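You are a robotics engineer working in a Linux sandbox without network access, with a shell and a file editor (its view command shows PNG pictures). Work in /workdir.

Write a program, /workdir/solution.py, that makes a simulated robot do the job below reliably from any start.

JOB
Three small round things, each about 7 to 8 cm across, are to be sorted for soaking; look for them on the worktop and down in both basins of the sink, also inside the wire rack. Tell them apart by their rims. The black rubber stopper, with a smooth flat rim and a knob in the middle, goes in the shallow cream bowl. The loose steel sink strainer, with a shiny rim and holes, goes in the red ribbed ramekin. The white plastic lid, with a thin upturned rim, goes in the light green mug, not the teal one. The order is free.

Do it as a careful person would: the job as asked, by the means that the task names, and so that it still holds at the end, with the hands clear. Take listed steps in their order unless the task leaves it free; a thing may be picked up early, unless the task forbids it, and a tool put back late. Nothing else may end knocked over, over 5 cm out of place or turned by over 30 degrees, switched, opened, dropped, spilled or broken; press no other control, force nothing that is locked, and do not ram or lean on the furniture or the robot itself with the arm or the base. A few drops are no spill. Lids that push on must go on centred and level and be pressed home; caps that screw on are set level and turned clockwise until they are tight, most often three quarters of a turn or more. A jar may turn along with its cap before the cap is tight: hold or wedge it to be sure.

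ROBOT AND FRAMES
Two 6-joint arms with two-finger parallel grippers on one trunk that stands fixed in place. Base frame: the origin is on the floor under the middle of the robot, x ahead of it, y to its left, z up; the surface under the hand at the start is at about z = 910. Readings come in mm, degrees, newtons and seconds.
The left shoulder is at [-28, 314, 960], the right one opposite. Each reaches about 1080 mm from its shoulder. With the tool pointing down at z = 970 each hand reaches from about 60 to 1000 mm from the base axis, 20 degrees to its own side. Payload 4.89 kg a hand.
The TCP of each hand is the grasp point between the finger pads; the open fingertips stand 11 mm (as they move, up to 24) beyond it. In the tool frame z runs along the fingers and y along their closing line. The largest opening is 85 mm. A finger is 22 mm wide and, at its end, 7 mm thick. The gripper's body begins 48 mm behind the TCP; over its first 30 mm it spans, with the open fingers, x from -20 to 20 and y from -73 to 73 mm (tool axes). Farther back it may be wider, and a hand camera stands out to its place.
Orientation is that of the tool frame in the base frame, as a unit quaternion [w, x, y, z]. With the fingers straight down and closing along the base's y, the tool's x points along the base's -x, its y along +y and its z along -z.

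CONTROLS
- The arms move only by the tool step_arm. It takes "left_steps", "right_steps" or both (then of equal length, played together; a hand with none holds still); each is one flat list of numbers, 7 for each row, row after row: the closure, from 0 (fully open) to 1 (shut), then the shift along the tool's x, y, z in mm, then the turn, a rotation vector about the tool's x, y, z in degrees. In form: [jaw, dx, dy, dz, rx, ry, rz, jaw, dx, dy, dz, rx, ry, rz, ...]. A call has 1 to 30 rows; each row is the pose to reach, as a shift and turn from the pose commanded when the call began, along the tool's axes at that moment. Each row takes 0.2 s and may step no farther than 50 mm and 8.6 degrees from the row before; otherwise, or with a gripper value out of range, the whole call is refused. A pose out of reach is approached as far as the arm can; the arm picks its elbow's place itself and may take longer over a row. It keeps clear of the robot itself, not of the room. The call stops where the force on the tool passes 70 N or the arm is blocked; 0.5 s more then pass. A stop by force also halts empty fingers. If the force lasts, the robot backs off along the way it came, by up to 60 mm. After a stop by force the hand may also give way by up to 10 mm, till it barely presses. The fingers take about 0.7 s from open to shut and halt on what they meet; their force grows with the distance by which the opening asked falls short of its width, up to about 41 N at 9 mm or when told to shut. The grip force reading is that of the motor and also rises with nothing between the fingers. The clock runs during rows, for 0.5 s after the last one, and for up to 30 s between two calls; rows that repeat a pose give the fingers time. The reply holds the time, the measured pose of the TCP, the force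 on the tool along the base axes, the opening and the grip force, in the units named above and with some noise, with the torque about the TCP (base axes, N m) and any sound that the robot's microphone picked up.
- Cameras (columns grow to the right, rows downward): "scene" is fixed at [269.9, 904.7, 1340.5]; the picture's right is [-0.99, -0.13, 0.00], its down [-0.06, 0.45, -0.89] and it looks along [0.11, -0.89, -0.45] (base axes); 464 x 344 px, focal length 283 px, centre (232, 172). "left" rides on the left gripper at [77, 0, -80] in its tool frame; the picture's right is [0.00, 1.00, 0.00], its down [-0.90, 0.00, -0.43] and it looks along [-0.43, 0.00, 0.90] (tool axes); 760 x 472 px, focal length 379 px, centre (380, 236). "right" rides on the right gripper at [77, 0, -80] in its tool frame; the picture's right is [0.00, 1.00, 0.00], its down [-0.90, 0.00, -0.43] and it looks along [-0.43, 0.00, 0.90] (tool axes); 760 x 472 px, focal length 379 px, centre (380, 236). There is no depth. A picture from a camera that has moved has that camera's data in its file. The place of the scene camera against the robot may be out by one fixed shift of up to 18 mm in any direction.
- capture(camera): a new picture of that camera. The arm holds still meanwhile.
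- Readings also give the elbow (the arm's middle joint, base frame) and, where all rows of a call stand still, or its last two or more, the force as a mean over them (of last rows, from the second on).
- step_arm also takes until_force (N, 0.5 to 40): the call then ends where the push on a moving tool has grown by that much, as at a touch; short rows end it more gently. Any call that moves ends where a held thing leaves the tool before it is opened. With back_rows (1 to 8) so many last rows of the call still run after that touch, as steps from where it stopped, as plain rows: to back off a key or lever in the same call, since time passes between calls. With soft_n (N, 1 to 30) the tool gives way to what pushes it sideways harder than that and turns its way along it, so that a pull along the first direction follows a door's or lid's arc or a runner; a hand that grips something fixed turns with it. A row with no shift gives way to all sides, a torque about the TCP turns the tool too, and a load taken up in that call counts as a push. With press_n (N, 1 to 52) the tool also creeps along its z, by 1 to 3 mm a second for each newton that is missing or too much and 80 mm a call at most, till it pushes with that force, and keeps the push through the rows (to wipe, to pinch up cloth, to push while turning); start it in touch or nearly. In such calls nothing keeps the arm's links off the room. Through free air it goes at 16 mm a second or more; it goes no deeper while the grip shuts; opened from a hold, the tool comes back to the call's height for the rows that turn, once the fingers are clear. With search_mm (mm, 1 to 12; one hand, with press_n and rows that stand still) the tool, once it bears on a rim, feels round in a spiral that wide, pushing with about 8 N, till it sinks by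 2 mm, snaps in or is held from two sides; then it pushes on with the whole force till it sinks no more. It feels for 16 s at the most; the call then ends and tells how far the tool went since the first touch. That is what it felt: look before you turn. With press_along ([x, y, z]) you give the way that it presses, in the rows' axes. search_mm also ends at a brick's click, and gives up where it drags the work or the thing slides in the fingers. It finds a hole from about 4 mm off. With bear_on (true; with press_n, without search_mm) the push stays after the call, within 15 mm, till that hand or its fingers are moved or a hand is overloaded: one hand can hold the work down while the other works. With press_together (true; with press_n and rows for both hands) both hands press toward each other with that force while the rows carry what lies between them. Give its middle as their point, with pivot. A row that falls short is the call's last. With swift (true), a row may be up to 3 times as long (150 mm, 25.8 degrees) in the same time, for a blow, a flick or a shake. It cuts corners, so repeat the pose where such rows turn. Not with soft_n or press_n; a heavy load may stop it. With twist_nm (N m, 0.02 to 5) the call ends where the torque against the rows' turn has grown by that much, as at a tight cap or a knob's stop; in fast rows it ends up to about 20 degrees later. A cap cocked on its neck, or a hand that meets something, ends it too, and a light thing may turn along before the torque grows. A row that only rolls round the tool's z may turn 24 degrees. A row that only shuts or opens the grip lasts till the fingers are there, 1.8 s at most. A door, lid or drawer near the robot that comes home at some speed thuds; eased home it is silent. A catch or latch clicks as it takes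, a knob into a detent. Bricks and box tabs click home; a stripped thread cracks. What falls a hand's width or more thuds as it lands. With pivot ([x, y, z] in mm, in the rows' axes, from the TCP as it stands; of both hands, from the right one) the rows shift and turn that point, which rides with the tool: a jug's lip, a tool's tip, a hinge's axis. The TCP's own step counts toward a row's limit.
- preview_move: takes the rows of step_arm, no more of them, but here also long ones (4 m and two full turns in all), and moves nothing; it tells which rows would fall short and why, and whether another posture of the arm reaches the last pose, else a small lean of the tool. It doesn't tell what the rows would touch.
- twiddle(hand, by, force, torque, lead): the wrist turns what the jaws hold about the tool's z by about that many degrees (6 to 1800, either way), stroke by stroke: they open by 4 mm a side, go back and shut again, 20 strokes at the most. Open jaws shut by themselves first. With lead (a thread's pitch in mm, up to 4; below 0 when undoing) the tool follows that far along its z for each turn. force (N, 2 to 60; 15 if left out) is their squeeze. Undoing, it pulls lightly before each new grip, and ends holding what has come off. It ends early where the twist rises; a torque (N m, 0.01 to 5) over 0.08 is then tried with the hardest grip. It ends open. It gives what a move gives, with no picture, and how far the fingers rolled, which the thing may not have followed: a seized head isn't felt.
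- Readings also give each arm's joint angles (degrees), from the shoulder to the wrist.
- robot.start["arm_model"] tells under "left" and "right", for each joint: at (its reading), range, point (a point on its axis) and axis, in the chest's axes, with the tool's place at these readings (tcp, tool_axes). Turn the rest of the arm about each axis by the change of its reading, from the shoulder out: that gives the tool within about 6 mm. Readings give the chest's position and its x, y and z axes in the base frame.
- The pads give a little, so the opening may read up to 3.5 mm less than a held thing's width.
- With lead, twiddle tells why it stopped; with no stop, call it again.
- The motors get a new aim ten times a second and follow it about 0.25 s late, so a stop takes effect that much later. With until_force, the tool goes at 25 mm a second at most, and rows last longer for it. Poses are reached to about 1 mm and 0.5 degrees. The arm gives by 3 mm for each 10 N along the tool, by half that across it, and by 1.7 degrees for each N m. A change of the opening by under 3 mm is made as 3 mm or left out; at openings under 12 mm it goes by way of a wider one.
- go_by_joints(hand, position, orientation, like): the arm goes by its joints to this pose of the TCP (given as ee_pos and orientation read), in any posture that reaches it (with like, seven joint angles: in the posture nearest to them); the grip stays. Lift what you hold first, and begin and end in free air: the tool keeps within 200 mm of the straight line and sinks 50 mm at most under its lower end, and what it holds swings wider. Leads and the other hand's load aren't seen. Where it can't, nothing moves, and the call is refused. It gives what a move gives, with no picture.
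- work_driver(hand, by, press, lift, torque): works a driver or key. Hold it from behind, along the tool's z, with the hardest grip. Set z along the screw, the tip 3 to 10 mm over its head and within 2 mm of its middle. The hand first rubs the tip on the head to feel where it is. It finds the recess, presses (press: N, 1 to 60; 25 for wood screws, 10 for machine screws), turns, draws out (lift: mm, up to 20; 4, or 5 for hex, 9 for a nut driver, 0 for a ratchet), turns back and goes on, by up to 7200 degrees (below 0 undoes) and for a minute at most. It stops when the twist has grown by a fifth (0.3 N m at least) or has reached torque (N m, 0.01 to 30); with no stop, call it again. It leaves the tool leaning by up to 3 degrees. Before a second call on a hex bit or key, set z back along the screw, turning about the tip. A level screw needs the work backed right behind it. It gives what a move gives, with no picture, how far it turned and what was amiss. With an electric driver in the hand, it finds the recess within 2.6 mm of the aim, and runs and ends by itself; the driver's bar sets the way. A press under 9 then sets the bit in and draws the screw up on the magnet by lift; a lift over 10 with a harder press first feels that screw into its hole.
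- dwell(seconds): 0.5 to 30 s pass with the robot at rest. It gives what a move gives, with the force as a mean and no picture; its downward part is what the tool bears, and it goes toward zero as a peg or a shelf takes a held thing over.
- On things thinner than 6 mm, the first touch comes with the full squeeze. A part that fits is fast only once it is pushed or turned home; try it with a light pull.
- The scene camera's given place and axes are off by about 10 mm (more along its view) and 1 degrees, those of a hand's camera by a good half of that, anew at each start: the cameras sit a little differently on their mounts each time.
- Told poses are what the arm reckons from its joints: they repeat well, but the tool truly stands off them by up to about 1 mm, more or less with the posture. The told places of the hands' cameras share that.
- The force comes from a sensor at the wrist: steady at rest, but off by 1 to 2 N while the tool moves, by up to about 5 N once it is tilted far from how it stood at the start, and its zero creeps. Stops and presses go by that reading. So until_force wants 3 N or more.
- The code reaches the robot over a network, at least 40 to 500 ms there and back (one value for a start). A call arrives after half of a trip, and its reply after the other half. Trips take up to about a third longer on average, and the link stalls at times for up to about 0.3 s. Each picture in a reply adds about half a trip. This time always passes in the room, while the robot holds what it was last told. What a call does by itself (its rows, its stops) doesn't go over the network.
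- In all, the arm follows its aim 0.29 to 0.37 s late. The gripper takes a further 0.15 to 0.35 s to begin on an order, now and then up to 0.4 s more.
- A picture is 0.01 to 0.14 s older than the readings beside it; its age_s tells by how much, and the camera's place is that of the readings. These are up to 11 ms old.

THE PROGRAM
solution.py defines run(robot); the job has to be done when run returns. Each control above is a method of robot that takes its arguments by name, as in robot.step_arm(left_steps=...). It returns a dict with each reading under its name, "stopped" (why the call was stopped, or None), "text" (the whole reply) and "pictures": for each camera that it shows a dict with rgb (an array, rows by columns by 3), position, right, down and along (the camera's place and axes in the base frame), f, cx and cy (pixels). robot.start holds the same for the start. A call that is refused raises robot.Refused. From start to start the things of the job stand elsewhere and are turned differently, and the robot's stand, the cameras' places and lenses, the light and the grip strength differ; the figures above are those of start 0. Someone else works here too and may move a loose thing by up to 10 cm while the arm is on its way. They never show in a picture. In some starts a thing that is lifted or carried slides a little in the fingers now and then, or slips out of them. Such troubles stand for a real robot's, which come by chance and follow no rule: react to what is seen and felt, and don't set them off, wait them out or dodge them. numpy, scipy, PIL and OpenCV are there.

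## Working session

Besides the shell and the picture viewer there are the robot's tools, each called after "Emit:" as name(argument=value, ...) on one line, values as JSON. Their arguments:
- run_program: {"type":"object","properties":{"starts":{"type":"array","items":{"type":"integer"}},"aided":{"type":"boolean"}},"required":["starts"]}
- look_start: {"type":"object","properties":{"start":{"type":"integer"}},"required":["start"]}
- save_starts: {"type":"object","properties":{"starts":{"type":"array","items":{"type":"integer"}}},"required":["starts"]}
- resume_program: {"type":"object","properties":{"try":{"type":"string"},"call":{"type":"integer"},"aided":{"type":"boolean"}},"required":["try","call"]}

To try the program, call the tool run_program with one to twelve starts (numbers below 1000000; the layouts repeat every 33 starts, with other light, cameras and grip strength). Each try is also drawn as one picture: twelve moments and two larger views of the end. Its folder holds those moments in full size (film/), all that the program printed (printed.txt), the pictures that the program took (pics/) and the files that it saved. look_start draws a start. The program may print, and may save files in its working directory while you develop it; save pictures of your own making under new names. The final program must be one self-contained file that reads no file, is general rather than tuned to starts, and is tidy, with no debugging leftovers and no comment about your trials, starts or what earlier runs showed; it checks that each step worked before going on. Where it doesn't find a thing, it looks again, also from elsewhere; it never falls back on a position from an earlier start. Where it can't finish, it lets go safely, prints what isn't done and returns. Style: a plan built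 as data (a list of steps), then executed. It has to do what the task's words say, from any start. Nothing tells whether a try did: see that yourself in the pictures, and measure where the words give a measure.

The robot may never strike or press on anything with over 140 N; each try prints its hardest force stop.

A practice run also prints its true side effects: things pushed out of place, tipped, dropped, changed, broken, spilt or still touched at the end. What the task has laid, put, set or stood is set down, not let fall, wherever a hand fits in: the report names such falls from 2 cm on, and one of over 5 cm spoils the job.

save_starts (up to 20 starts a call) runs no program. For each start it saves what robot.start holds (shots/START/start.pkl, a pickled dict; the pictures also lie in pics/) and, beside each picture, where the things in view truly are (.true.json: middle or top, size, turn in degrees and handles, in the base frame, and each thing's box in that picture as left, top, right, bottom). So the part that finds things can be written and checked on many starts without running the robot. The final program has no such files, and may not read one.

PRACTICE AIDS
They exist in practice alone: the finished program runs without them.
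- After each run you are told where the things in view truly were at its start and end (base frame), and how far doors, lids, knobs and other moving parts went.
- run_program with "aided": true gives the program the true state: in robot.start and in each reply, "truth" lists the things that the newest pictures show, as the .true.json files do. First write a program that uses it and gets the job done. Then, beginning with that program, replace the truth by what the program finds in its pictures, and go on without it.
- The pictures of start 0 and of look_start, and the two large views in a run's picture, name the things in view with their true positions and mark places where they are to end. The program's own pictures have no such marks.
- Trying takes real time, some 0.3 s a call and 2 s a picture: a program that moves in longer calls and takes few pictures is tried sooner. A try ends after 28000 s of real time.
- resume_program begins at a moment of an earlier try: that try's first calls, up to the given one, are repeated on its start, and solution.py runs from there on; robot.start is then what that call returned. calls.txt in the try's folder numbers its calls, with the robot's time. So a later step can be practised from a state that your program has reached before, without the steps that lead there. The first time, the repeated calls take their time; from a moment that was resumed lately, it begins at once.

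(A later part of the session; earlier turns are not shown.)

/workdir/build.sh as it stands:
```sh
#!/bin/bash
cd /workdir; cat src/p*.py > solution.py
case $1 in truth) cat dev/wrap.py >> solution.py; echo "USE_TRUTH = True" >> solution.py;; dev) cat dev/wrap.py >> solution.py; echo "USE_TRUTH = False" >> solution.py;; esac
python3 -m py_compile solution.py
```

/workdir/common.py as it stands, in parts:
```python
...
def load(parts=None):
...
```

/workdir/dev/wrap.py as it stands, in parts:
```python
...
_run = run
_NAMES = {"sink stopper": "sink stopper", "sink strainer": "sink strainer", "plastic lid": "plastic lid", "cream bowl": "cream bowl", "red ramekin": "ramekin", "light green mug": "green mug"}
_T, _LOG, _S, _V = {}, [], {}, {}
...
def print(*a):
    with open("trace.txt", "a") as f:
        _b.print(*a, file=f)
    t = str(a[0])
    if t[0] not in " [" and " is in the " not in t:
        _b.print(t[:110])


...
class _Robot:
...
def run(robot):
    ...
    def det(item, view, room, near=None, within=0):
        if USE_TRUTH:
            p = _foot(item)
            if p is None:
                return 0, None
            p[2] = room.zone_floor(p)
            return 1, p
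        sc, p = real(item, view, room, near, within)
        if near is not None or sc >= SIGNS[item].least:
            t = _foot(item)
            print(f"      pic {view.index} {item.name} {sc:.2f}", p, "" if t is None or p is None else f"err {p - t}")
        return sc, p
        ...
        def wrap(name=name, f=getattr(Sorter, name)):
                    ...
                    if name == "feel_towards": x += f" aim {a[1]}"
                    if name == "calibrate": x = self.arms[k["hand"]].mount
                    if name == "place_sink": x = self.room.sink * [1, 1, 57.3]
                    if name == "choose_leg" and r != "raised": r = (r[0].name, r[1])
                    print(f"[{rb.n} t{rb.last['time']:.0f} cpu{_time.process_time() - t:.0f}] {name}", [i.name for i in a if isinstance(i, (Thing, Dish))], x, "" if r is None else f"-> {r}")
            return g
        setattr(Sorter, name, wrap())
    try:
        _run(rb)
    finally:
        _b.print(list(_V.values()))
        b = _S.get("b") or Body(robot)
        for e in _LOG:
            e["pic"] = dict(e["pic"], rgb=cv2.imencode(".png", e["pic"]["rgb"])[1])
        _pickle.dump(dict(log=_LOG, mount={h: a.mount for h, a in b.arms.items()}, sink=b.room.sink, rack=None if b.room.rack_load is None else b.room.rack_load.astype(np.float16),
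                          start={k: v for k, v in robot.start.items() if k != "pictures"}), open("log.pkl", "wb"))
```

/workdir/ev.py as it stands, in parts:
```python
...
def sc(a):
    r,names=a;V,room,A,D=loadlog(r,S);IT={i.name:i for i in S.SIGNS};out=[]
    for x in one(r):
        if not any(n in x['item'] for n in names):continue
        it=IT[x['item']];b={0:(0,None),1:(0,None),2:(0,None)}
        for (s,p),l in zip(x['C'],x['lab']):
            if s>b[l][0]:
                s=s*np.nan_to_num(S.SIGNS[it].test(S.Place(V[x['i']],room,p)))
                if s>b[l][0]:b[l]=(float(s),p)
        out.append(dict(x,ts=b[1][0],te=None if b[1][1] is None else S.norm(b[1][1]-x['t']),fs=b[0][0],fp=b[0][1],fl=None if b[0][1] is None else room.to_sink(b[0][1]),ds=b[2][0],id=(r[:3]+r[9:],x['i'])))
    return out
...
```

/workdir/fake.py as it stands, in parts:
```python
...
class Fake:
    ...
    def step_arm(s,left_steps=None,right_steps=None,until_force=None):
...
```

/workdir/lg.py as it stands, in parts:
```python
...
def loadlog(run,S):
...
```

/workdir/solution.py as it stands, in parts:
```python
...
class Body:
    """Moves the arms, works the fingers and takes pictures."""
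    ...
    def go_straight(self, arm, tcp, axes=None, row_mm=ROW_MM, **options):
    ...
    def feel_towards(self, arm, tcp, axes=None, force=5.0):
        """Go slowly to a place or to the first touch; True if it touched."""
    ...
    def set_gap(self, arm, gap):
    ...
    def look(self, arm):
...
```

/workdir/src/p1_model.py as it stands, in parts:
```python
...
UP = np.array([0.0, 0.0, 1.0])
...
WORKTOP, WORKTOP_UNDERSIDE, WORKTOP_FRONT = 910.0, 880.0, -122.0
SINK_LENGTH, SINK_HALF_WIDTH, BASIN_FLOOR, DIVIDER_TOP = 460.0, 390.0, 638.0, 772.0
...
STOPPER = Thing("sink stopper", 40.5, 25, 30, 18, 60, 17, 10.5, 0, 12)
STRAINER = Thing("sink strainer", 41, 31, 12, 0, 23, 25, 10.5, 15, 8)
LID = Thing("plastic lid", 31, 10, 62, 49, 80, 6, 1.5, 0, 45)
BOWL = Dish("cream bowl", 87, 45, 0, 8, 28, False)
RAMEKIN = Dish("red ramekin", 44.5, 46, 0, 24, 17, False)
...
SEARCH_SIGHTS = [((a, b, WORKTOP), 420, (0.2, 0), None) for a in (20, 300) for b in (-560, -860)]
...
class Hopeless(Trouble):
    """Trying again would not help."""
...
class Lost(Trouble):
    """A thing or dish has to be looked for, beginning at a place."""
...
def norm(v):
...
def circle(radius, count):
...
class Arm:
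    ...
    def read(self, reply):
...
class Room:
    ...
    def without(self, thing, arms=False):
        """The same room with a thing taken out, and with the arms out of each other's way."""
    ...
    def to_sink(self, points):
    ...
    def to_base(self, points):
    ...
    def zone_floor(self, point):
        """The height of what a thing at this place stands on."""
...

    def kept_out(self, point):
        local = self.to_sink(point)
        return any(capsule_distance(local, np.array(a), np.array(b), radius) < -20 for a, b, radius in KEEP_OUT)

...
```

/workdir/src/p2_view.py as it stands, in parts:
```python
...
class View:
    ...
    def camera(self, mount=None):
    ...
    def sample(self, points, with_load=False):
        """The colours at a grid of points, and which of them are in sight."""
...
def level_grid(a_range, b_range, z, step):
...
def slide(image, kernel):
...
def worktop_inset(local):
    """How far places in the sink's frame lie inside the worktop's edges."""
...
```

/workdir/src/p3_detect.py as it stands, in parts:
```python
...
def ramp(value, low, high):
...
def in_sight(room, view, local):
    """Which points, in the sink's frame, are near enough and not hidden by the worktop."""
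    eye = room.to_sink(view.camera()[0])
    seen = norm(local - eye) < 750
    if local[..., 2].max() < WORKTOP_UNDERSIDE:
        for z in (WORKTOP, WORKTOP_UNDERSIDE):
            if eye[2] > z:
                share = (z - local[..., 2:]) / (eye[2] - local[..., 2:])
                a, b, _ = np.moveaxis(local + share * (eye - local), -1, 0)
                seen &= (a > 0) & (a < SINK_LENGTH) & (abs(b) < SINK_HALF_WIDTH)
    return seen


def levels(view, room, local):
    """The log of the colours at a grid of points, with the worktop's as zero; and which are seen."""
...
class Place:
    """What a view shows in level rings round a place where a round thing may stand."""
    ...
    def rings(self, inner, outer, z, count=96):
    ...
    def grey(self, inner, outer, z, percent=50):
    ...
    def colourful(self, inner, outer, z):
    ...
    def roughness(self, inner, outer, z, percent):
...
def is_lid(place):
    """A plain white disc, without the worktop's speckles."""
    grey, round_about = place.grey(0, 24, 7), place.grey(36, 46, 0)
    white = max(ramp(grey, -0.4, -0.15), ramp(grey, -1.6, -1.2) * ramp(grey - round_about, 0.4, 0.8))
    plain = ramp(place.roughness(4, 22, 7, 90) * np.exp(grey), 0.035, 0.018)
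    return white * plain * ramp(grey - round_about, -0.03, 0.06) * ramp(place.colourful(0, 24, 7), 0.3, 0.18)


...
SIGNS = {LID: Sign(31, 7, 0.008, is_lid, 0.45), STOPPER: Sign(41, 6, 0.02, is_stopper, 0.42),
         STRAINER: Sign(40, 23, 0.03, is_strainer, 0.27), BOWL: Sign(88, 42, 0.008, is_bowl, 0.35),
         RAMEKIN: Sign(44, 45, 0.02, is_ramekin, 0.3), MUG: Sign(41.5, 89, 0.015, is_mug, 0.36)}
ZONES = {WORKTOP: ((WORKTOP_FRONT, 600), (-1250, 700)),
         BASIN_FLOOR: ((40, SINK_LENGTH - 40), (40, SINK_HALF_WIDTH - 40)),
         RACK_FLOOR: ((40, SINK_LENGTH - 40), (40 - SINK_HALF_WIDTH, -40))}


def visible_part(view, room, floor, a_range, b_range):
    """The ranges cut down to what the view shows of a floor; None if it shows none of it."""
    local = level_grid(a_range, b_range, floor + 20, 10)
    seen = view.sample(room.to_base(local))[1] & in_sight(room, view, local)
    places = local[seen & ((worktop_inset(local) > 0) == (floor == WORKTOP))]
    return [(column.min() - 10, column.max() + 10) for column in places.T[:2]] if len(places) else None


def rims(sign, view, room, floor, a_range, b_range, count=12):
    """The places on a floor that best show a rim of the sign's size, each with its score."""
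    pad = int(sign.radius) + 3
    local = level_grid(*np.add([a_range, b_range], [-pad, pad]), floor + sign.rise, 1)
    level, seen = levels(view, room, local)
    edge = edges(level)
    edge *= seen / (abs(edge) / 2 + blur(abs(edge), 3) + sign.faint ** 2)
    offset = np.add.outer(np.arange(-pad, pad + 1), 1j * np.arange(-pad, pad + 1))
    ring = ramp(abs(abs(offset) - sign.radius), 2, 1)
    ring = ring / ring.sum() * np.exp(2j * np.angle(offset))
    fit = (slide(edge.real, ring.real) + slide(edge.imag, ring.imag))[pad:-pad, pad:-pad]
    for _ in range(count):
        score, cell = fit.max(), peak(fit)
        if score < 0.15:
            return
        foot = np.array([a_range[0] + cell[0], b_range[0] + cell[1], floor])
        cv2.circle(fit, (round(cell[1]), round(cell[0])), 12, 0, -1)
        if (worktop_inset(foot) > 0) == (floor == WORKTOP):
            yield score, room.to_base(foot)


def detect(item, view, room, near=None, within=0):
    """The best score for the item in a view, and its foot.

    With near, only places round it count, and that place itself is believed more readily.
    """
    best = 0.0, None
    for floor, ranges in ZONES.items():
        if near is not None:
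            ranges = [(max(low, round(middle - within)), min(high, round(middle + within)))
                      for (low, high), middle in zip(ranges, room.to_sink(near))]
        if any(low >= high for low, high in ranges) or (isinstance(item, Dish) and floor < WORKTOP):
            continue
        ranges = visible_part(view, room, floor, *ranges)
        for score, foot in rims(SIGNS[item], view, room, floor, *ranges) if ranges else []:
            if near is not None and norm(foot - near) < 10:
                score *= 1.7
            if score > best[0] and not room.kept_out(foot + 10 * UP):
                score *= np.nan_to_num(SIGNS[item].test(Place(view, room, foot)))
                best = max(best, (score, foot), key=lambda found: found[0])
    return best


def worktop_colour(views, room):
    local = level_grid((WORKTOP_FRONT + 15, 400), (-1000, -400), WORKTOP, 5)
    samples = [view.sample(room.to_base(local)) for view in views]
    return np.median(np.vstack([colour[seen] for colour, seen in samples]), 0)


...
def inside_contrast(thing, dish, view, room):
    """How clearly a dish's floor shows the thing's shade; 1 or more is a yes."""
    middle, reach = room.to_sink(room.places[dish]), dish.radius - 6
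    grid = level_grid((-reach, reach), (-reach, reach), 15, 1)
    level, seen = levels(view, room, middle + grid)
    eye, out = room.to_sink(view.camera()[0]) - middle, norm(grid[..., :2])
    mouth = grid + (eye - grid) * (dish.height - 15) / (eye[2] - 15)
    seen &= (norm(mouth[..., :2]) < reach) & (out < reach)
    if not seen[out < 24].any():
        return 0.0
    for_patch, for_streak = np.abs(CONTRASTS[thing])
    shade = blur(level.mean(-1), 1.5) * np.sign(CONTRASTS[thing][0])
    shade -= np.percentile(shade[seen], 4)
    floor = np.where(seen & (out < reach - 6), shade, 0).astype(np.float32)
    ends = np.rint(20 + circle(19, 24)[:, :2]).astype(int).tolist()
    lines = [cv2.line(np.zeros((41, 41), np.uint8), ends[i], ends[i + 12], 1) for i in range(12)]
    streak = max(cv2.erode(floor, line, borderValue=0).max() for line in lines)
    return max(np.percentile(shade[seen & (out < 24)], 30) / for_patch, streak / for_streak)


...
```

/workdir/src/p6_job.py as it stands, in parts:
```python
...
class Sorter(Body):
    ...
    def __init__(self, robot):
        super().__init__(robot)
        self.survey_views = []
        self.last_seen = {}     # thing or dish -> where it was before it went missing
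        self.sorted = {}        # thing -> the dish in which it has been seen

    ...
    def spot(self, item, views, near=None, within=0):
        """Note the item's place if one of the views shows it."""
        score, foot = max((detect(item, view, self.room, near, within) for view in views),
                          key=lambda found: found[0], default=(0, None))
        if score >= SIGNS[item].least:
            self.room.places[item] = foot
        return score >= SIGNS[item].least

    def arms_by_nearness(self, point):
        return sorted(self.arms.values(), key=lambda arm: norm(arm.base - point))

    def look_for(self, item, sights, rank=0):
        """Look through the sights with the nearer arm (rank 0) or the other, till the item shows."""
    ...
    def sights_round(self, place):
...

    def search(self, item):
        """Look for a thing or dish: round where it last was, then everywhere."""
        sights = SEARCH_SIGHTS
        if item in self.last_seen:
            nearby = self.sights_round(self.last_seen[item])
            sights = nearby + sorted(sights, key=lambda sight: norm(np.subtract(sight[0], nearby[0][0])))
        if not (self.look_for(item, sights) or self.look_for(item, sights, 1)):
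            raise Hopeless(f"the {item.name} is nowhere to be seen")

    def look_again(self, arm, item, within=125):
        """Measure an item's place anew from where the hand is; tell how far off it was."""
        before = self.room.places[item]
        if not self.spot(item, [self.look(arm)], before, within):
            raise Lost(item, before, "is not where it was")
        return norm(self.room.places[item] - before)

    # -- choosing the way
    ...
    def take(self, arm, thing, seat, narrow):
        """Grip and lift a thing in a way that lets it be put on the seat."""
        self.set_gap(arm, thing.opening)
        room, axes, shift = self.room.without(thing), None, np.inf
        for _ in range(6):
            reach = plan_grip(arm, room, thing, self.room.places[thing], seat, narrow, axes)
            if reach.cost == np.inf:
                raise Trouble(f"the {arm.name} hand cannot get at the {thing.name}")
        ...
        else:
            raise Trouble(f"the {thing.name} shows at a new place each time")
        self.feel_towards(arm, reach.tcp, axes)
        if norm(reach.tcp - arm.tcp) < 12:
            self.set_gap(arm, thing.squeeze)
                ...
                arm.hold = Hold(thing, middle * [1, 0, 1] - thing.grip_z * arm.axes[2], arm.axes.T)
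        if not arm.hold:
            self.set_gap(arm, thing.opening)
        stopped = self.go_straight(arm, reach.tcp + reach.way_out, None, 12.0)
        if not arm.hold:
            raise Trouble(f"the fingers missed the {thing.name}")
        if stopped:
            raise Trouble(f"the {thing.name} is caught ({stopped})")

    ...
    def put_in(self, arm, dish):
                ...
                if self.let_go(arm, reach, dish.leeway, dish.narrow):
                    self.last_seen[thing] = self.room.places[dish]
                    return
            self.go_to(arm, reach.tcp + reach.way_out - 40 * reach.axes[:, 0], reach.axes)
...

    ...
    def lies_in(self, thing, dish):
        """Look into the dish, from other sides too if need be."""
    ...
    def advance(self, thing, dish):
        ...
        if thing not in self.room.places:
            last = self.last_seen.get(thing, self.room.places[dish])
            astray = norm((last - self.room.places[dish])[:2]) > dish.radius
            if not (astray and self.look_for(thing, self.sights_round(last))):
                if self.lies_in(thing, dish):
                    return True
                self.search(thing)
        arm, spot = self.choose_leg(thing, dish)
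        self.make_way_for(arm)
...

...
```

View /workdir/v/a.png

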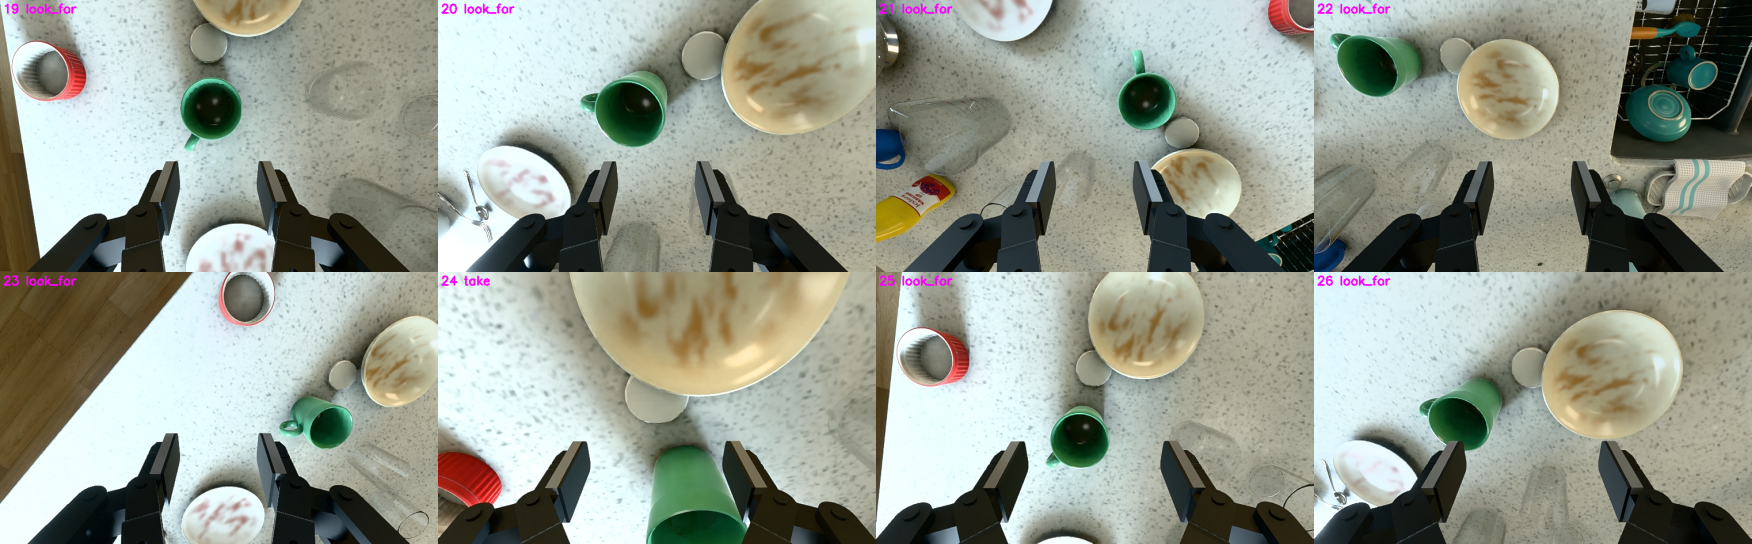

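View /workdir/v/b.png

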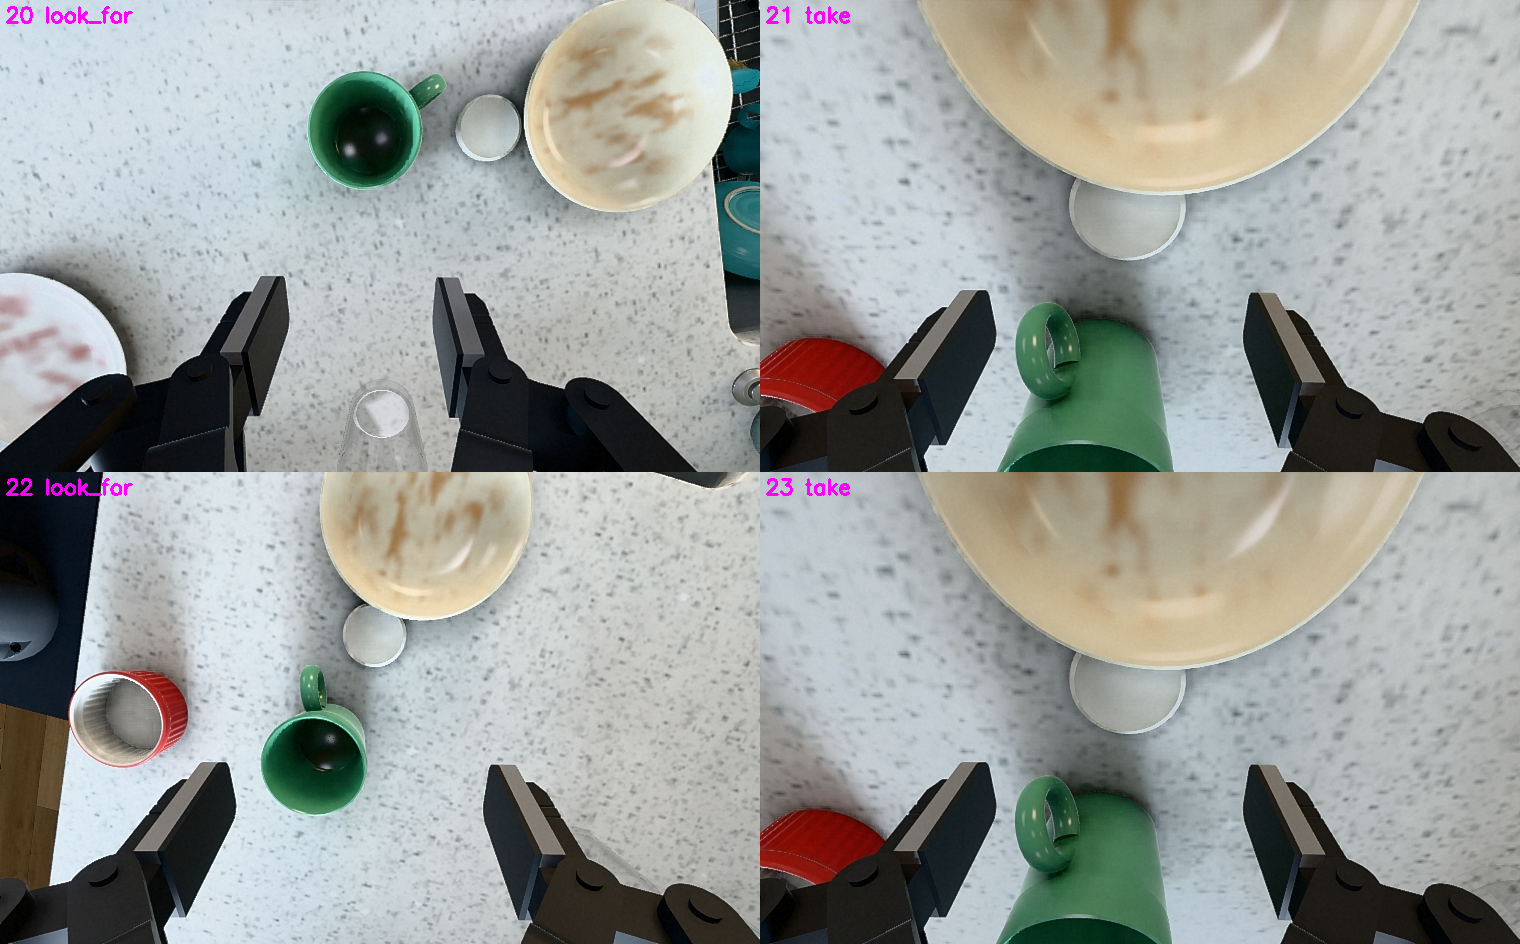

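```bash
cd /workdir && python3 - <<'E'
def sub(f,a,b):
    s=open(f).read();assert s.count(a)==1,(f,a,s.count(a));open(f,'w').write(s.replace(a,b))
f='src/p3_detect.py'
sub(f,'''    """Which points, in the sink's frame, are near enough and not hidden by the worktop."""
    eye = room.to_sink(view.camera()[0])
    seen = norm(local - eye) < 750
    if local[..., 2].max() < WORKTOP_UNDERSIDE:
        for z in (WORKTOP, WORKTOP_UNDERSIDE):
            if eye[2] > z:
                share = (z - local[..., 2:]) / (eye[2] - local[..., 2:])
                a, b, _ = np.moveaxis(local + share * (eye - local), -1, 0)
                seen &= (a > 0) & (a < SINK_LENGTH) & (abs(b) < SINK_HALF_WIDTH)
    return seen
''','''    """Which points, in the sink's frame, are near enough and not hidden by the worktop or a dish."""
    eye, top = room.to_sink(view.camera()[0]), local[..., 2].max()
    seen = norm(local - eye) < 750

    def crossing(z):
        return local + (z - local[..., 2:]) / (eye[2] - local[..., 2:]) * (eye - local)

    for z in (WORKTOP, WORKTOP_UNDERSIDE):
        if top < WORKTOP_UNDERSIDE and eye[2] > z:
            a, b, _ = np.moveaxis(crossing(z), -1, 0)
            seen &= (a > 0) & (a < SINK_LENGTH) & (abs(b) < SINK_HALF_WIDTH)
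    for dish, foot in room.places.items():
        mouth = room.to_sink(foot) + dish.height * UP
        if isinstance(dish, Dish) and WORKTOP <= top < mouth[2] - 8:
            seen &= norm(crossing(mouth[2]) - mouth) > dish.radius + 4
    return seen
''')
sub(f,'''    fit = (slide(edge.real, ring.real) + slide(edge.imag, ring.imag))[pad:-pad, pad:-pad]
''','''    fit = slide(edge.real, ring.real) + slide(edge.imag, ring.imag)
    fit = (fit / np.sqrt(np.maximum(slide(seen, abs(ring)), 0.4)))[pad:-pad, pad:-pad]
''')
s=open(f).read()
i=s.index('def detect(');j=s.index('def worktop_colour')
s=s[:i]+'''def zones(item, room):
    """Where an item may stand: floors with their ranges, and the room that may hide it there."""
    for floor, ranges in ZONES.items():
        if isinstance(item, Thing) or floor == WORKTOP:
            yield floor, ranges, room.without(item)
    for dish in OPEN_DISHES.get(item, []):
        if dish in room.places:
            play = dish.radius - item.radius + 5
            ranges = [(middle - play, middle + play) for middle in room.to_sink(room.places[dish])[:2]]
            yield WORKTOP + dish.seat_z, ranges, room.without(dish)


def detect(item, view, whole_room, near=None, within=0):
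    """The best score for the item in a view, and its foot.

    With near, only places round it count, and that place itself is believed more readily.
    """
    best = 0.0, None
    for floor, ranges, room in zones(item, whole_room):
        if near is not None:
            ranges = [(max(low, middle - within), min(high, middle + within))
                      for (low, high), middle in zip(ranges, room.to_sink(near))]
        ranges = visible_part(view, room, floor, *ranges)
        for score, foot in rims(SIGNS[item], view, room, floor, *ranges) if ranges else []:
            if near is not None and norm(foot - near) < 10:
                score *= 1.7
            if score > best[0] and not room.kept_out(foot + 10 * UP):
                score *= np.nan_to_num(SIGNS[item].test(Place(view, room, foot)))
                best = max(best, (score, foot), key=lambda found: found[0])
    return best


'''+s[j:]
open(f,'w').write(s)
sub(f,'''    local = level_grid(a_range, b_range, floor + 20, 10)
    seen = view.sample(room.to_base(local))[1] & in_sight(room, view, local)
    places = local[seen & ((worktop_inset(local) > 0) == (floor == WORKTOP))]
''','''    local = level_grid(a_range, b_range, floor + 20, 10)
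    if not local.size:
        return None
    seen = view.sample(room.to_base(local))[1] & in_sight(room, view, local)
    places = local[seen & ((worktop_inset(local) > 0) == (floor >= WORKTOP))]
''')
sub(f,"if (worktop_inset(foot) > 0) == (floor == WORKTOP):","if (worktop_inset(foot) > 0) == (floor >= WORKTOP):")
sub(f,'''(40 - SINK_HALF_WIDTH, -40))}
''','''(40 - SINK_HALF_WIDTH, -40))}
OPEN_DISHES = {LID: [BOWL], STOPPER: [BOWL], STRAINER: [BOWL, RAMEKIN]}    # it can be taken out of these
''')
sub(f,"level, seen = levels(view, room, middle + grid)","level, seen = levels(view, room.without(dish), middle + grid)")
E
cat > t5.py <<'E'
from lg import *
S=load();np.set_printoptions(precision=1,suppress=True)
for r,ids in(('013_start22',range(16,33)),('013_start23',range(17,24))):
    V,room,A,D=loadlog(r,S)
    for i in ids:
        v=V[i];t=v.F.get('plastic lid')
        if t is None:continue
        room.places={d:v.e['places'][d.name] for d in(S.BOWL,S.MUG,S.RAMEKIN) if d.name in v.e['places']}
        C=list(S.rims(S.SIGNS[S.LID],v,room,910,*[(round(m-9),round(m+9)) for m in room.to_sink(t)[:2]]))
        if not C:print(r,i,'none');continue
        s,f=C[0];P=S.Place(v,room,f);g=P.grey(0,24,7)
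        print(r,i,round(s,2),(f-t),'seen %.2f grey %.2f round %.2f rough %.3f %.3f col %.2f test %.2f'%(P.rings(30,31,7)[1].mean(),g,P.grey(36,46,0),P.roughness(4,22,7,90)*np.exp(g),P.roughness(36,46,0,70)*np.exp(g),P.colourful(0,24,7),S.is_lid(P)))
E
python3 t5.py
```

```text
013_start22 16 0.71 [-0.9  0.2  0. ] seen 0.93 grey -0.31 round -0.42 rough 0.017 0.039 col 0.08 test 0.34
013_start22 17 0.77 [-1.   0.7  0. ] seen 1.00 grey -0.23 round -0.36 rough 0.017 0.042 col 0.09 test 0.68
013_start22 18 0.64 [-1.3  0.2  0. ] seen 0.75 grey -0.38 round -0.41 rough 0.015 0.033 col 0.11 test 0.07
013_start22 19 0.67 [-0.7  0.4  0. ] seen 0.85 grey -0.33 round -0.43 rough 0.019 0.036 col 0.09 test 0.25
013_start22 20 0.71 [-0.6 -0.   0. ] seen 0.80 grey -0.28 round -0.39 rough 0.021 0.036 col 0.11 test 0.42
013_start22 21 0.7 [-1.   0.8  0. ] seen 1.00 grey -0.30 round -0.41 rough 0.016 0.040 col 0.09 test 0.39
013_start22 22 0.6 [-0.3 -0.4  0. ] seen 0.66 grey -0.27 round -0.36 rough 0.012 0.031 col 0.09 test 0.51
013_start22 23 0.71 [0.4 1.5 0. ] seen 1.00 grey -0.22 round -0.47 rough 0.014 0.042 col 0.10 test 0.73
013_start22 24 0.62 [-0.8 -0.8  0. ] seen 0.58 grey -0.15 round -0.27 rough 0.013 0.036 col 0.09 test 1.00
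013_start22 25 0.66 [-0.2 -0.   0. ] seen 0.75 grey -0.28 round -0.38 rough 0.023 0.038 col 0.10 test 0.33
013_start22 26 0.64 [-0.4  0.2  0. ] seen 0.69 grey -0.24 round -0.36 rough 0.019 0.035 col 0.10 test 0.58
013_start22 27 0.7 [-0.8  0.2  0. ] seen 0.93 grey -0.39 round -0.51 rough 0.017 0.035 col 0.08 test 0.03
013_start22 28 0.75 [-0.9  0.3  0. ] seen 1.00 grey -0.28 round -0.40 rough 0.015 0.039 col 0.08 test 0.47
013_start22 29 0.65 [-0.7  0.1  0. ] seen 0.74 grey -0.36 round -0.39 rough 0.014 0.033 col 0.11 test 0.10
013_start22 30 0.65 [-0.6  0.1  0. ] seen 0.75 grey -0.28 round -0.37 rough 0.023 0.036 col 0.09 test 0.34
013_start22 31 0.64 [-0.5  0.1  0. ] seen 0.69 grey -0.20 round -0.32 rough 0.020 0.035 col 0.10 test 0.70
013_start22 32 0.61 [ 0.2 -0.5  0. ] seen 0.64 grey -0.21 round -0.27 rough 0.013 0.034 col 0.09 test 0.77
013_start23 17 0.8 [-0.1  0.3  0. ] seen 1.00 grey -0.02 round -0.31 rough 0.015 0.044 col 0.02 test 1.00
013_start23 18 0.82 [0.  0.2 0. ] seen 1.00 grey -0.03 round -0.34 rough 0.014 0.047 col 0.03 test 1.00
013_start23 19 0.78 [-0.1  0.3  0. ] seen 1.00 grey -0.15 round -0.44 rough 0.014 0.035 col 0.02 test 1.00
013_start23 20 0.8 [0.2 0.  0. ] seen 1.00 grey -0.03 round -0.30 rough 0.013 0.041 col 0.02 test 1.00
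013_start23 21 0.63 [0.6 0.6 0. ] seen 0.61 grey -0.06 round -0.36 rough 0.017 0.031 col 0.01 test 1.00
013_start23 22 0.7 [0.4 0.4 0. ] seen 0.80 grey -0.01 round -0.28 rough 0.016 0.037 col 0.01 test 1.00
013_start23 23 0.63 [0.5 0.5 0. ] seen 0.61 grey -0.11 round -0.41 rough 0.016 0.029 col 0.01 test 1.00
```

```bash
cd /workdir && rm cache/* && cat > cand.py <<'E'
# all rim candidates in the logged views, labelled; cached per run
from lg import *
import sys,time,os
from multiprocessing import Pool
S=load();cv2.setNumThreads(1);IT={i.name:i for i in S.SIGNS}
def kind(v):return [s for s in v.e['stack'] if s not in('look_at','g','take_views','<genexpr>','spot','look_again')][0]
def dishes(V,room,i):
    F={}
    for v in V[::-1]+V[:i+1]:F.update(v.F)
    room.places={d:F[d.name]*[1,1,0]+[0,0,910] for d in(S.BOWL,S.MUG,S.RAMEKIN) if d.name in F}
def place(V,room,x,p):
    dishes(V,room,x['i']);it=IT[x['item']]
    return S.Place(V[x['i']],[r for f,_,r in S.zones(it,room) if abs(f-p[2])<.5][0],p)
def one(r):
    f=f'cache/{r}.pkl'
    if os.path.exists(f):return pickle.load(open(f,'rb'))
    V,room,A,D=loadlog(r,S);out=[]
    for v in V[:34]:
        if not v.T:continue
        dishes(V,room,v.index)
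        for it in S.SIGNS:
            if v.hold and v.hold.thing is it or isinstance(it,S.Dish) and v.index%3:continue
            t=v.F.get(it.name);odd=t is not None and isinstance(it,S.Thing) and (v.T[it.name].get('tilt',0)%180>15 or it is S.LID and (t[2]>913 or t[2]<900))
            vis=0;C=[]
            for floor,rg,rm in S.zones(it,room):
                if t is not None and not odd and abs(t[2]-floor)<6:
                    ring=t+S.circle(it.radius,24)+[0,0,S.SIGNS[it].rise];vis=(v.sample(ring[None])[1]&S.in_sight(rm,v,room.to_sink(ring[None]))).mean()
                rg=S.visible_part(v,rm,floor,*rg)
                if rg:C+=[c for c in S.rims(S.SIGNS[it],v,rm,floor,*rg) if not room.kept_out(c[1]+[0,0,10])]
            lab_=[0 if t is None else 2 if odd and S.norm((p-t)[:2])<45 else 1 if S.norm(p-t)<12 else 0 for s,p in C]
            out.append(dict(run=r,i=v.index,item=it.name,C=C,lab=lab_,vis=vis,t=t,dist=None if t is None else S.norm(t-v.camera()[0]),kind=kind(v)))
    pickle.dump(out,open(f,'wb'));return out
def allruns(pre=None):return [x.split('/')[1] for p in (pre or ['009','0[1-9]']) for x in sorted(glob.glob(f'runs/{p}*/log.pkl'))]
if __name__=='__main__':
    os.makedirs('cache',exist_ok=True);t=time.time();R=sum(Pool(2).map(one,allruns(sys.argv[1:]),1),[]);print(time.time()-t,len(R))
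E
python3 - <<'E'
s=open('ev.py').read()
s=s.replace("S.Place(V[x['i']],room,p)","place(V,room,x,p)").replace("IT={i.name:i for i in S.SIGNS};","")
open('ev.py','w').write(s)
def sub(f,a,b):
    s=open(f).read();assert s.count(a)==1,(f,a,s.count(a));open(f,'w').write(s.replace(a,b))
sub('src/p3_detect.py','ramp(grey, -0.4, -0.15)','ramp(grey, -0.7, -0.45)')
E
cat fv.py; (python3 cand.py > cand.out 2>&1 &); sleep 5
```

```text
# show the worst false candidates and the weakest true ones from ev.pkl
from cand import *
R=pickle.load(open('ev.pkl','rb'));ims=[];LL={}
n=int(sys.argv[2]) if len(sys.argv)>2 else 7
def crop(x,p,it,txt):
    if x['run'] not in LL:LL.clear();LL[x['run']]=loadlog(x['run'],S)
    V,room,_,_=LL[x['run']];v=V[x['i']];Rr=int(it.radius)+30
    g=S.level_grid((-Rr,Rr),(-Rr,Rr),S.SIGNS[it].rise,Rr/90)@room.axes.T+p;c,seen=v.sample(g);seen&=S.in_sight(room,v,room.to_sink(g))
    c=(255*(c/max(np.percentile(c,99),60)).clip(0,1)**.7).astype(np.uint8);c[~seen]//=2;c=cv2.resize(c,(180,180));cv2.circle(c,(90,90),int(90*S.SIGNS[it].radius/Rr)+3,(255,255,0),1)
    cv2.putText(c,txt,(2,12),0,.42,(255,0,255),1);return c
J=[]
for it in S.SIGNS:
    X=[x for x in R if x['item']==it.name and any(k in it.name for k in sys.argv[1].split(','))]
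    if not X:continue
    for x in sorted(X,key=lambda x:-x['fs']*(x['fs']>x['ts']-.1))[:n]:J.append((x,x['fp'],it,f"F {x['id'][0]}:{x['i']} {x['fs']:.2f}"))
    for x in sorted([x for x in X if x['vis']>.6 and x['dist']<520],key=lambda x:x['ts'])[:10-n]:J.append((x,x['t'],it,f"T {x['id'][0]}:{x['i']} {x['ts']:.2f}"))
ims=[None]*len(J)
for k in sorted(range(len(J)),key=lambda k:J[k][0]['run']):ims[k]=crop(*J[k]) if J[k][1] is not None else np.zeros((180,180,3),np.uint8)
mont(ims,10,'v/a.png')
```

```bash
cd /workdir && python3 - <<'E'
def sub(f,a,b):
    s=open(f).read();assert s.count(a)==1,(f,a,s.count(a));open(f,'w').write(s.replace(a,b))
f='src/p6_job.py'
sub(f,'''        before = self.room.places[item]
        if not self.spot(item, [self.look(arm)], before, within):
            raise Lost(item, before, "is not where it was")
        return''','''        before = self.room.places[item]
        confirmed = norm(before - self.last_seen.get(item, np.inf * np.ones(3))) < 5    # by another view
        if not (self.spot(item, [self.look(arm)], before, within) or confirmed):
            raise Lost(item, before, "is not where it was")
        return''')
sub(f,'''        self.feel_towards(arm, reach.tcp, axes)
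        if norm''','''        aside = self.room.way_from_under(thing)
        self.feel_towards(arm, reach.tcp, axes)
        if norm''')
sub(f,'''        if not arm.hold:
            self.set_gap(arm, thing.opening)
        stopped = self.go_straight(arm, reach.tcp + reach.way_out, None, 12.0)
''','''        if not arm.hold:
            self.set_gap(arm, thing.opening)
        elif aside.any():
            self.feel_towards(arm, arm.tcp + aside + 3 * UP)
        stopped = self.go_straight(arm, arm.tcp + reach.way_out, None, 12.0)
''')
sub(f,'''                    self.last_seen[thing] = self.room.places[dish]
''','''                    self.last_seen.pop(thing, None)
''')
sub(f,'''            last = self.last_seen.get(thing, self.room.places[dish])
            astray = norm((last - self.room.places[dish])[:2]) > dish.radius
            if not (astray and self.look_for(thing, self.sights_round(last))):
                if self.lies_in(thing, dish):
                    return True
                self.search(thing)
''','''            astray = thing in self.last_seen
            if not (astray and self.look_for(thing, self.sights_round(self.last_seen[thing]))):
                if self.lies_in(thing, dish):
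                    self.last_seen.pop(thing, None)
                    return True
                self.last_seen.setdefault(thing, self.room.places[dish])
                self.search(thing)
''')
sub('src/p1_model.py','''    def kept_out(self, point):''','''    def way_from_under(self, thing):
        """The level shift that brings a thing out from under the rims of the dishes next to it."""
        shift = np.zeros(3)
        for dish, foot in self.places.items():
            away = (self.places[thing] - foot) * (1 - UP)
            if isinstance(dish, Dish) and norm(away) > 0.8 * dish.radius:
                shift += away * max((dish.radius + thing.radius + 6) / norm(away) - 1, 0)
        return shift

    def kept_out(self, point):''')
sub('dev/wrap.py','''    try:
        _run(rb)''','''    if DROPS:
        global ATTEMPTS
        ATTEMPTS = 16
        play, left, rng = Body.play, dict(zip((LID, STOPPER, STRAINER), DROPS)), np.random.default_rng()

        def dropping(self, arm, poses, **o):
            k = rng.geometric(1 / 22) - 1
            if not (arm.hold and not o and left[arm.hold.thing] and k < len(poses)):
                return play(self, arm, poses, **o)
            h, self.CALL_ROWS = arm.hold, 20
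            left[h.thing] -= 1
            if k > 12:
                play(self, arm, poses[:k - 8]); poses, k = poses[k - 8:], 8
            part, rows = (poses + poses[-1:] * 6)[:k + 6], []
            for n, (tcp, axes) in enumerate(part):
                rows += [arm.closure if n < k else max(0, 1 - (h.thing.width + 12) / 85), *((tcp - arm.tcp) @ arm.axes), *Rotation.from_matrix(arm.axes.T @ axes).as_rotvec(degrees=True)]
            arm.read(self.robot.step_arm(**{arm.name + "_steps": list(map(float, rows))}))
            del self.CALL_ROWS
            arm.hold, arm.closure = None, rows[-7]
            print("  DROP", h.thing.name, self.room.to_sink(part[k + 2][0] + part[k + 2][1] @ h.foot).round())
            raise Lost(h.thing, arm.tcp + arm.axes @ h.foot, "dropped")
        Body.play = dropping
    try:
        _run(rb)''')
sub('dev/wrap.py','''    if t[0] not in " [" and " is in the " not in t:''','''    if t[0] not in " [" and " is in the " not in t and "dropped" not in t:''')
sub('dev/wrap.py','''else f"err {p - t}")''','''else f"err {p - t} at {room.to_sink(t).round()} tilt {_T[_NAMES[item.name]].get('tilt')}")''')
open('build.sh','w').write('''#!/bin/bash
cd /workdir; cat src/p*.py > solution.py
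case $1 in dev) cat dev/wrap.py >> solution.py; echo "USE_TRUTH = False; DROPS = ${2:-None}" >> solution.py;; esac
python3 -m py_compile solution.py
''')
E
./build.sh dev; sleep 540; ls cache | wc -l
```

```text
17
```

```bash
cd /workdir && sleep 570; ls cache | wc -l; cat cand.out
```

```text
33
```

```bash
cd /workdir && while pgrep -f cand.py >/dev/null; do sleep 3; done; cat cand.out; python3 ev.py lid,stopper,strainer,bowl,ramekin,mug | sed 's/np.float64//g' | cut -c1-420; python3 fv.py lid,stopper,strainer
```

```text
1163.8203020095825 4073
time 245
== plastic lid
  near 62 score [0.41 0.68 0.8  0.87] err [1.  1.6 3. ] low [('01321', 14, 0.41), ('01332', 6, 0.59), ('01218', 6, 0.62), ('01215', 6, 0.63)]
  far 149 score [0.   0.48 0.74 0.85] err [1.5 2.4 3.4] low [('01330', 4, 0), ('01321', 6, 0.11), ('0117', 5, 0.14), ('0117', 7, 0.16)]
  partnear 15 score [0.11 0.25 0.62 0.65] err [0.8 1.2 1.3] low [('0117', 6, 0.11), ('01321', 2, 0.25), ('01325', 6, 0.25), ('01324', 6, 0.44)]
  survey best [('01217', 0.46), ('01321', 0.52), ('0117', 0.62), ('0129', 0.67), ('01325', 0.67), ('01322', 0.68)]
  false [('01330', 26, 0.36, 'T0.00', [104, -181, 655], 718), ('01322', 8, 0.35, 'T0.00', [29, -278, 655], 284), ('01313', 7, 0.34, 'T0.00', [8, -691, 918], 150), ('01013', 7, 0.34, 'T0.00', [9, -692, 917], 149), ('0111', 0, 0.33, 'T0.00', [54, -902, 910], 256), ('01313', 5, 0.33, 'T0.00', [398, -195, 655], 790), ('01323', 8, 0.33, 'T0.00', [95, -354, 655], 285)]
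== sink stopper
  near 125 score [0.29 0.59 0.84 0.93] err [1.4 2.2 4.2] low [('01321', 17, 0.29), ('01327', 25, 0.34), ('0111', 18, 0.36), ('01330', 20, 0.37)]
  far 69 score [0.   0.54 0.81 0.91] err [1.7 3.  3.8] low [('0090', 10, 0), ('01029', 11, 0), ('01212', 11, 0), ('01322', 11, 0)]
  partnear 1 score [0.78 0.78 0.78 0.78] err [3.1 3.1 3.1] low [('01325', 18, 0.78)]
  survey best [('01330', 0.49), ('01321', 0.58), ('01218', 0.61), ('0115', 0.63), ('01013', 0.65), ('01313', 0.66)]
  false [('01326', 10, 0.33, 'T0.00', [315, 138, 638], 121), ('01322', 10, 0.27, 'T0.00', [338, 134, 638], 117), ('01215', 14, 0.26, 'T0.00', [144, -126, 655], 299), ('0112', 5, 0.25, 'T0.00', [274, -287, 655], 480), ('0115', 23, 0.25, 'T0.00', [145, -126, 655], 516), ('0090', 5, 0.24, 'T0.00', [31, -326, 655], 442), ('01321', 7, 0.24, 'T0.00', [122, -164, 655], 459)]
== sink strainer
  near 111 score [0.19 0.57 0.64 0.7 ] err [2.1 3.3 4.8] low [('01313', 24, 0.19), ('01313', 27, 0.19), ('01313', 22, 0.36), ('01013', 23, 0.4)]
  far 195 score [0.   0.5  0.56 0.6 ] err [2.1 3.6 5.6] low [('01210', 15, 0), ('0111', 10, 0.04), ('01215', 9, 0.39), ('01210', 20, 0.41)]
  partnear 2 score [0.58 0.59 0.61 0.62] err [0.6 0.6 0.6] low [('01321', 21, 0.58), ('01327', 21, 0.63)]
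  survey best [('01331', 0.55), ('01013', 0.57), ('0115', 0.57), ('0116', 0.57), ('01215', 0.57), ('01216', 0.57)]
  false [('0117', 15, 0.28, 'T0.00', [285, -189, 655], 103), ('01212', 4, 0.28, 'T0.33', [244, -213, 654], 81), ('0112', 14, 0.28, 'T0.00', [282, -182, 655], 109), ('01313', 22, 0.27, 'T0.36', [285, -191, 655], 400), ('01217', 5, 0.27, 'T0.36', [66, -178, 654], 230), ('01323', 15, 0.25, 'T0.00', [286, -184, 655], 111), ('01322', 32, 0.24, 'T0.00', [369, -257, 655], 109)]
== cream bowl
  near 14 score [0.68 0.73 0.82 0.84] err [0.8 1.5 2.8] low [('01331', 33, 0.68), ('01331', 27, 0.73), ('0117', 30, 0.73), ('0115', 21, 0.78)]
  far 45 score [0.28 0.57 0.72 0.8 ] err [1.7 3.6 5.3] low [('0117', 6, 0.28), ('01218', 30, 0.5), ('01326', 6, 0.55), ('01029', 6, 0.56)]
  partnear 30 score [0.   0.29 0.52 0.76] err [1.4 2.7 6.3] low [('01323', 21, 0), ('01323', 27, 0), ('01323', 33, 0), ('01327', 18, 0.32)]
  survey best [('01323', 0.55), ('01327', 0.66), ('01220', 0.67), ('01325', 0.67), ('01321', 0.68), ('01322', 0.68)]
  false [('01217', 3, 0.25, 'T0.26', [261, -1020, 909], 540), ('01327', 18, 0.25, 'T0.32', [-22, -750, 909], 52), ('01220', 18, 0.24, 'T0.00', [247, -1057, 909], 470), ('01029', 24, 0.22, 'T0.30', [340, -644, 910], 17), ('0128', 18, 0.21, 'T0.00', [224, -580, 910], 23), ('0117', 6, 0.21, 'T0.28', [244, -567, 910], 13), ('01211', 24, 0.21, 'T0.00', [211, -655, 909], 19)]
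== red ramekin
  near 15 score [0.46 0.5  0.56 0.65] err [1.3 2.2 2.4] low [('01212', 27, 0.46), ('01212', 24, 0.47), ('01215', 27, 0.53), ('01218', 27, 0.54)]
  far 66 score [0.34 0.56 0.69 0.75] err [2.  3.6 6.2] low [('01323', 6, 0.34), ('0090', 6, 0.38), ('0129', 6, 0.49), ('01218', 24, 0.5)]
  partnear 15 score [0.46 0.54 0.66 0.69] err [1.6 2.5 3.7] low [('0090', 33, 0.46), ('01211', 24, 0.52), ('0112', 21, 0.56), ('01219', 24, 0.58)]
  survey best [('01324', 0.53), ('0111', 0.61), ('01219', 0.61), ('01327', 0.61), ('01212', 0.65), ('01330', 0.65)]
  false [('01210', 18, 0.19, 'T0.00', [49, -666, 910], 98)]
== light green mug
  near 13 score [0.68 0.69 0.72 0.77] err [1.  1.9 2.1] low [('0117', 18, 0.68), ('01029', 15, 0.69), ('0115', 15, 0.69), ('01332', 15, 0.7)]
  far 85 score [0.59 0.66 0.75 0.82] err [1.4 2.6 7. ] low [('0114', 0, 0.59), ('01219', 0, 0.62), ('0124', 3, 0.62), ('0114', 3, 0.62)]
  partnear 12 score [0.39 0.49 0.67 0.7 ] err [1.4 2.2 2.6] low [('01328', 21, 0.39), ('01322', 24, 0.48), ('01327', 15, 0.63), ('01321', 15, 0.64)]
  survey best [('0103', 0), ('0114', 0.62), ('01219', 0.62), ('0124', 0.62), ('01324', 0.65), ('0128', 0.67)]
  false [('01218', 27, 0.35, 'T0.37', [165, -693, 909], 15), ('01211', 6, 0.26, 'T0.10', [115, -730, 909], 164), ('01325', 27, 0.23, 'T0.23', [171, -795, 910], 68), ('01325', 24, 0.23, 'T0.18', [171, -795, 910], 68), ('01330', 27, 0.22, 'T0.00', [146, -877, 910], 85), ('01332', 24, 0.22, 'T0.00', [144, -866, 909], 13), ('01321', 6, 0.22, 'T0.00', [106, -680, 910], 112)]
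```

View /workdir/v/a.png

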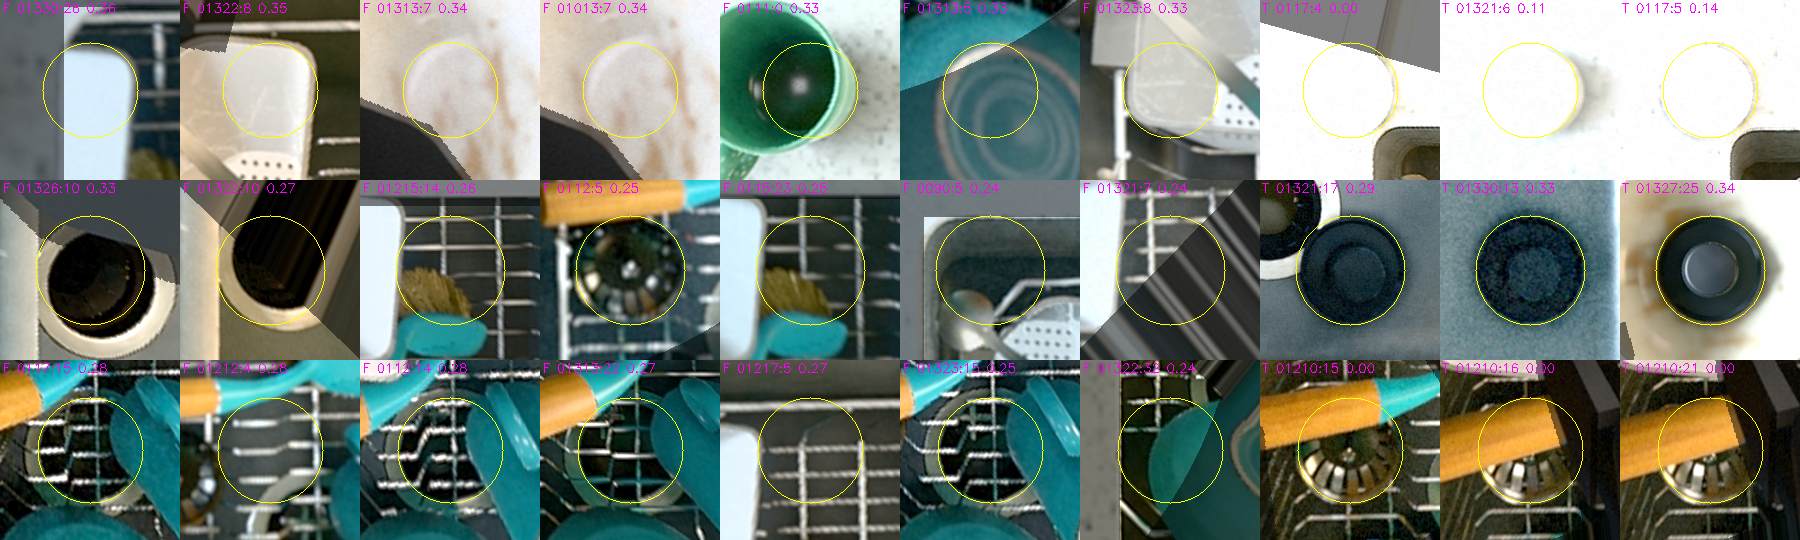

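```bash
cd /workdir && python3 - <<'E'
def sub(f,a,b):
    s=open(f).read();assert s.count(a)==1,(f,a,s.count(a));open(f,'w').write(s.replace(a,b))
f='src/p6_job.py'
sub(f,'''        self.sorted = {} ''','''        self.hints = []         # (score, thing or dish, foot) of what looked somewhat like it
        self.sorted = {} ''')
sub(f,'''            self.room.places[item] = foot
        return score >= SIGNS[item].least
''','''            self.room.places[item] = foot
        elif score >= 0.5 * SIGNS[item].least:
            self.hints.append((score, item, foot))
        return score >= SIGNS[item].least
''')
s=open(f).read()
i=s.index('    def search(');j=s.index('    def look_again')
s=s[:i]+'''    def hinted_sights(self, item):
        """Close sights of the places that looked most like the item."""
        for _ in range(3):
            hints = [hint for hint in self.hints if hint[1] is item]
            if hints:
                foot = max(hints, key=lambda hint: hint[0])[2]
                yield (*self.room.to_sink(foot)[:2], self.room.zone_floor(foot)), 210, (0, 0), None
                self.hints = [hint for hint in self.hints if hint[1] is not item or norm(hint[2] - foot) > 30]

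    def search(self, item):
        """Look for a thing or dish: round where it last was, then everywhere, with either arm."""
        nearby = self.sights_round(self.last_seen[item]) if item in self.last_seen else []
        middle = (nearby + SEARCH_SIGHTS)[0][0]
        everywhere = sorted(SEARCH_SIGHTS, key=lambda sight: norm(np.subtract(sight[0], middle)))
        for rank, sights in itertools.product((0, 1), (nearby, everywhere[:4], everywhere[4:])):
            if self.look_for(item, sights, rank) or self.look_for(item, self.hinted_sights(item)):
                return
        raise Hopeless(f"the {item.name} is nowhere to be seen")

'''+s[j:]
open(f,'w').write(s)
sub('src/p3_detect.py','is_strainer, 0.27','is_strainer, 0.33')
E
./build.sh dev "(4,2,2)"
```

```text
(no output)
```

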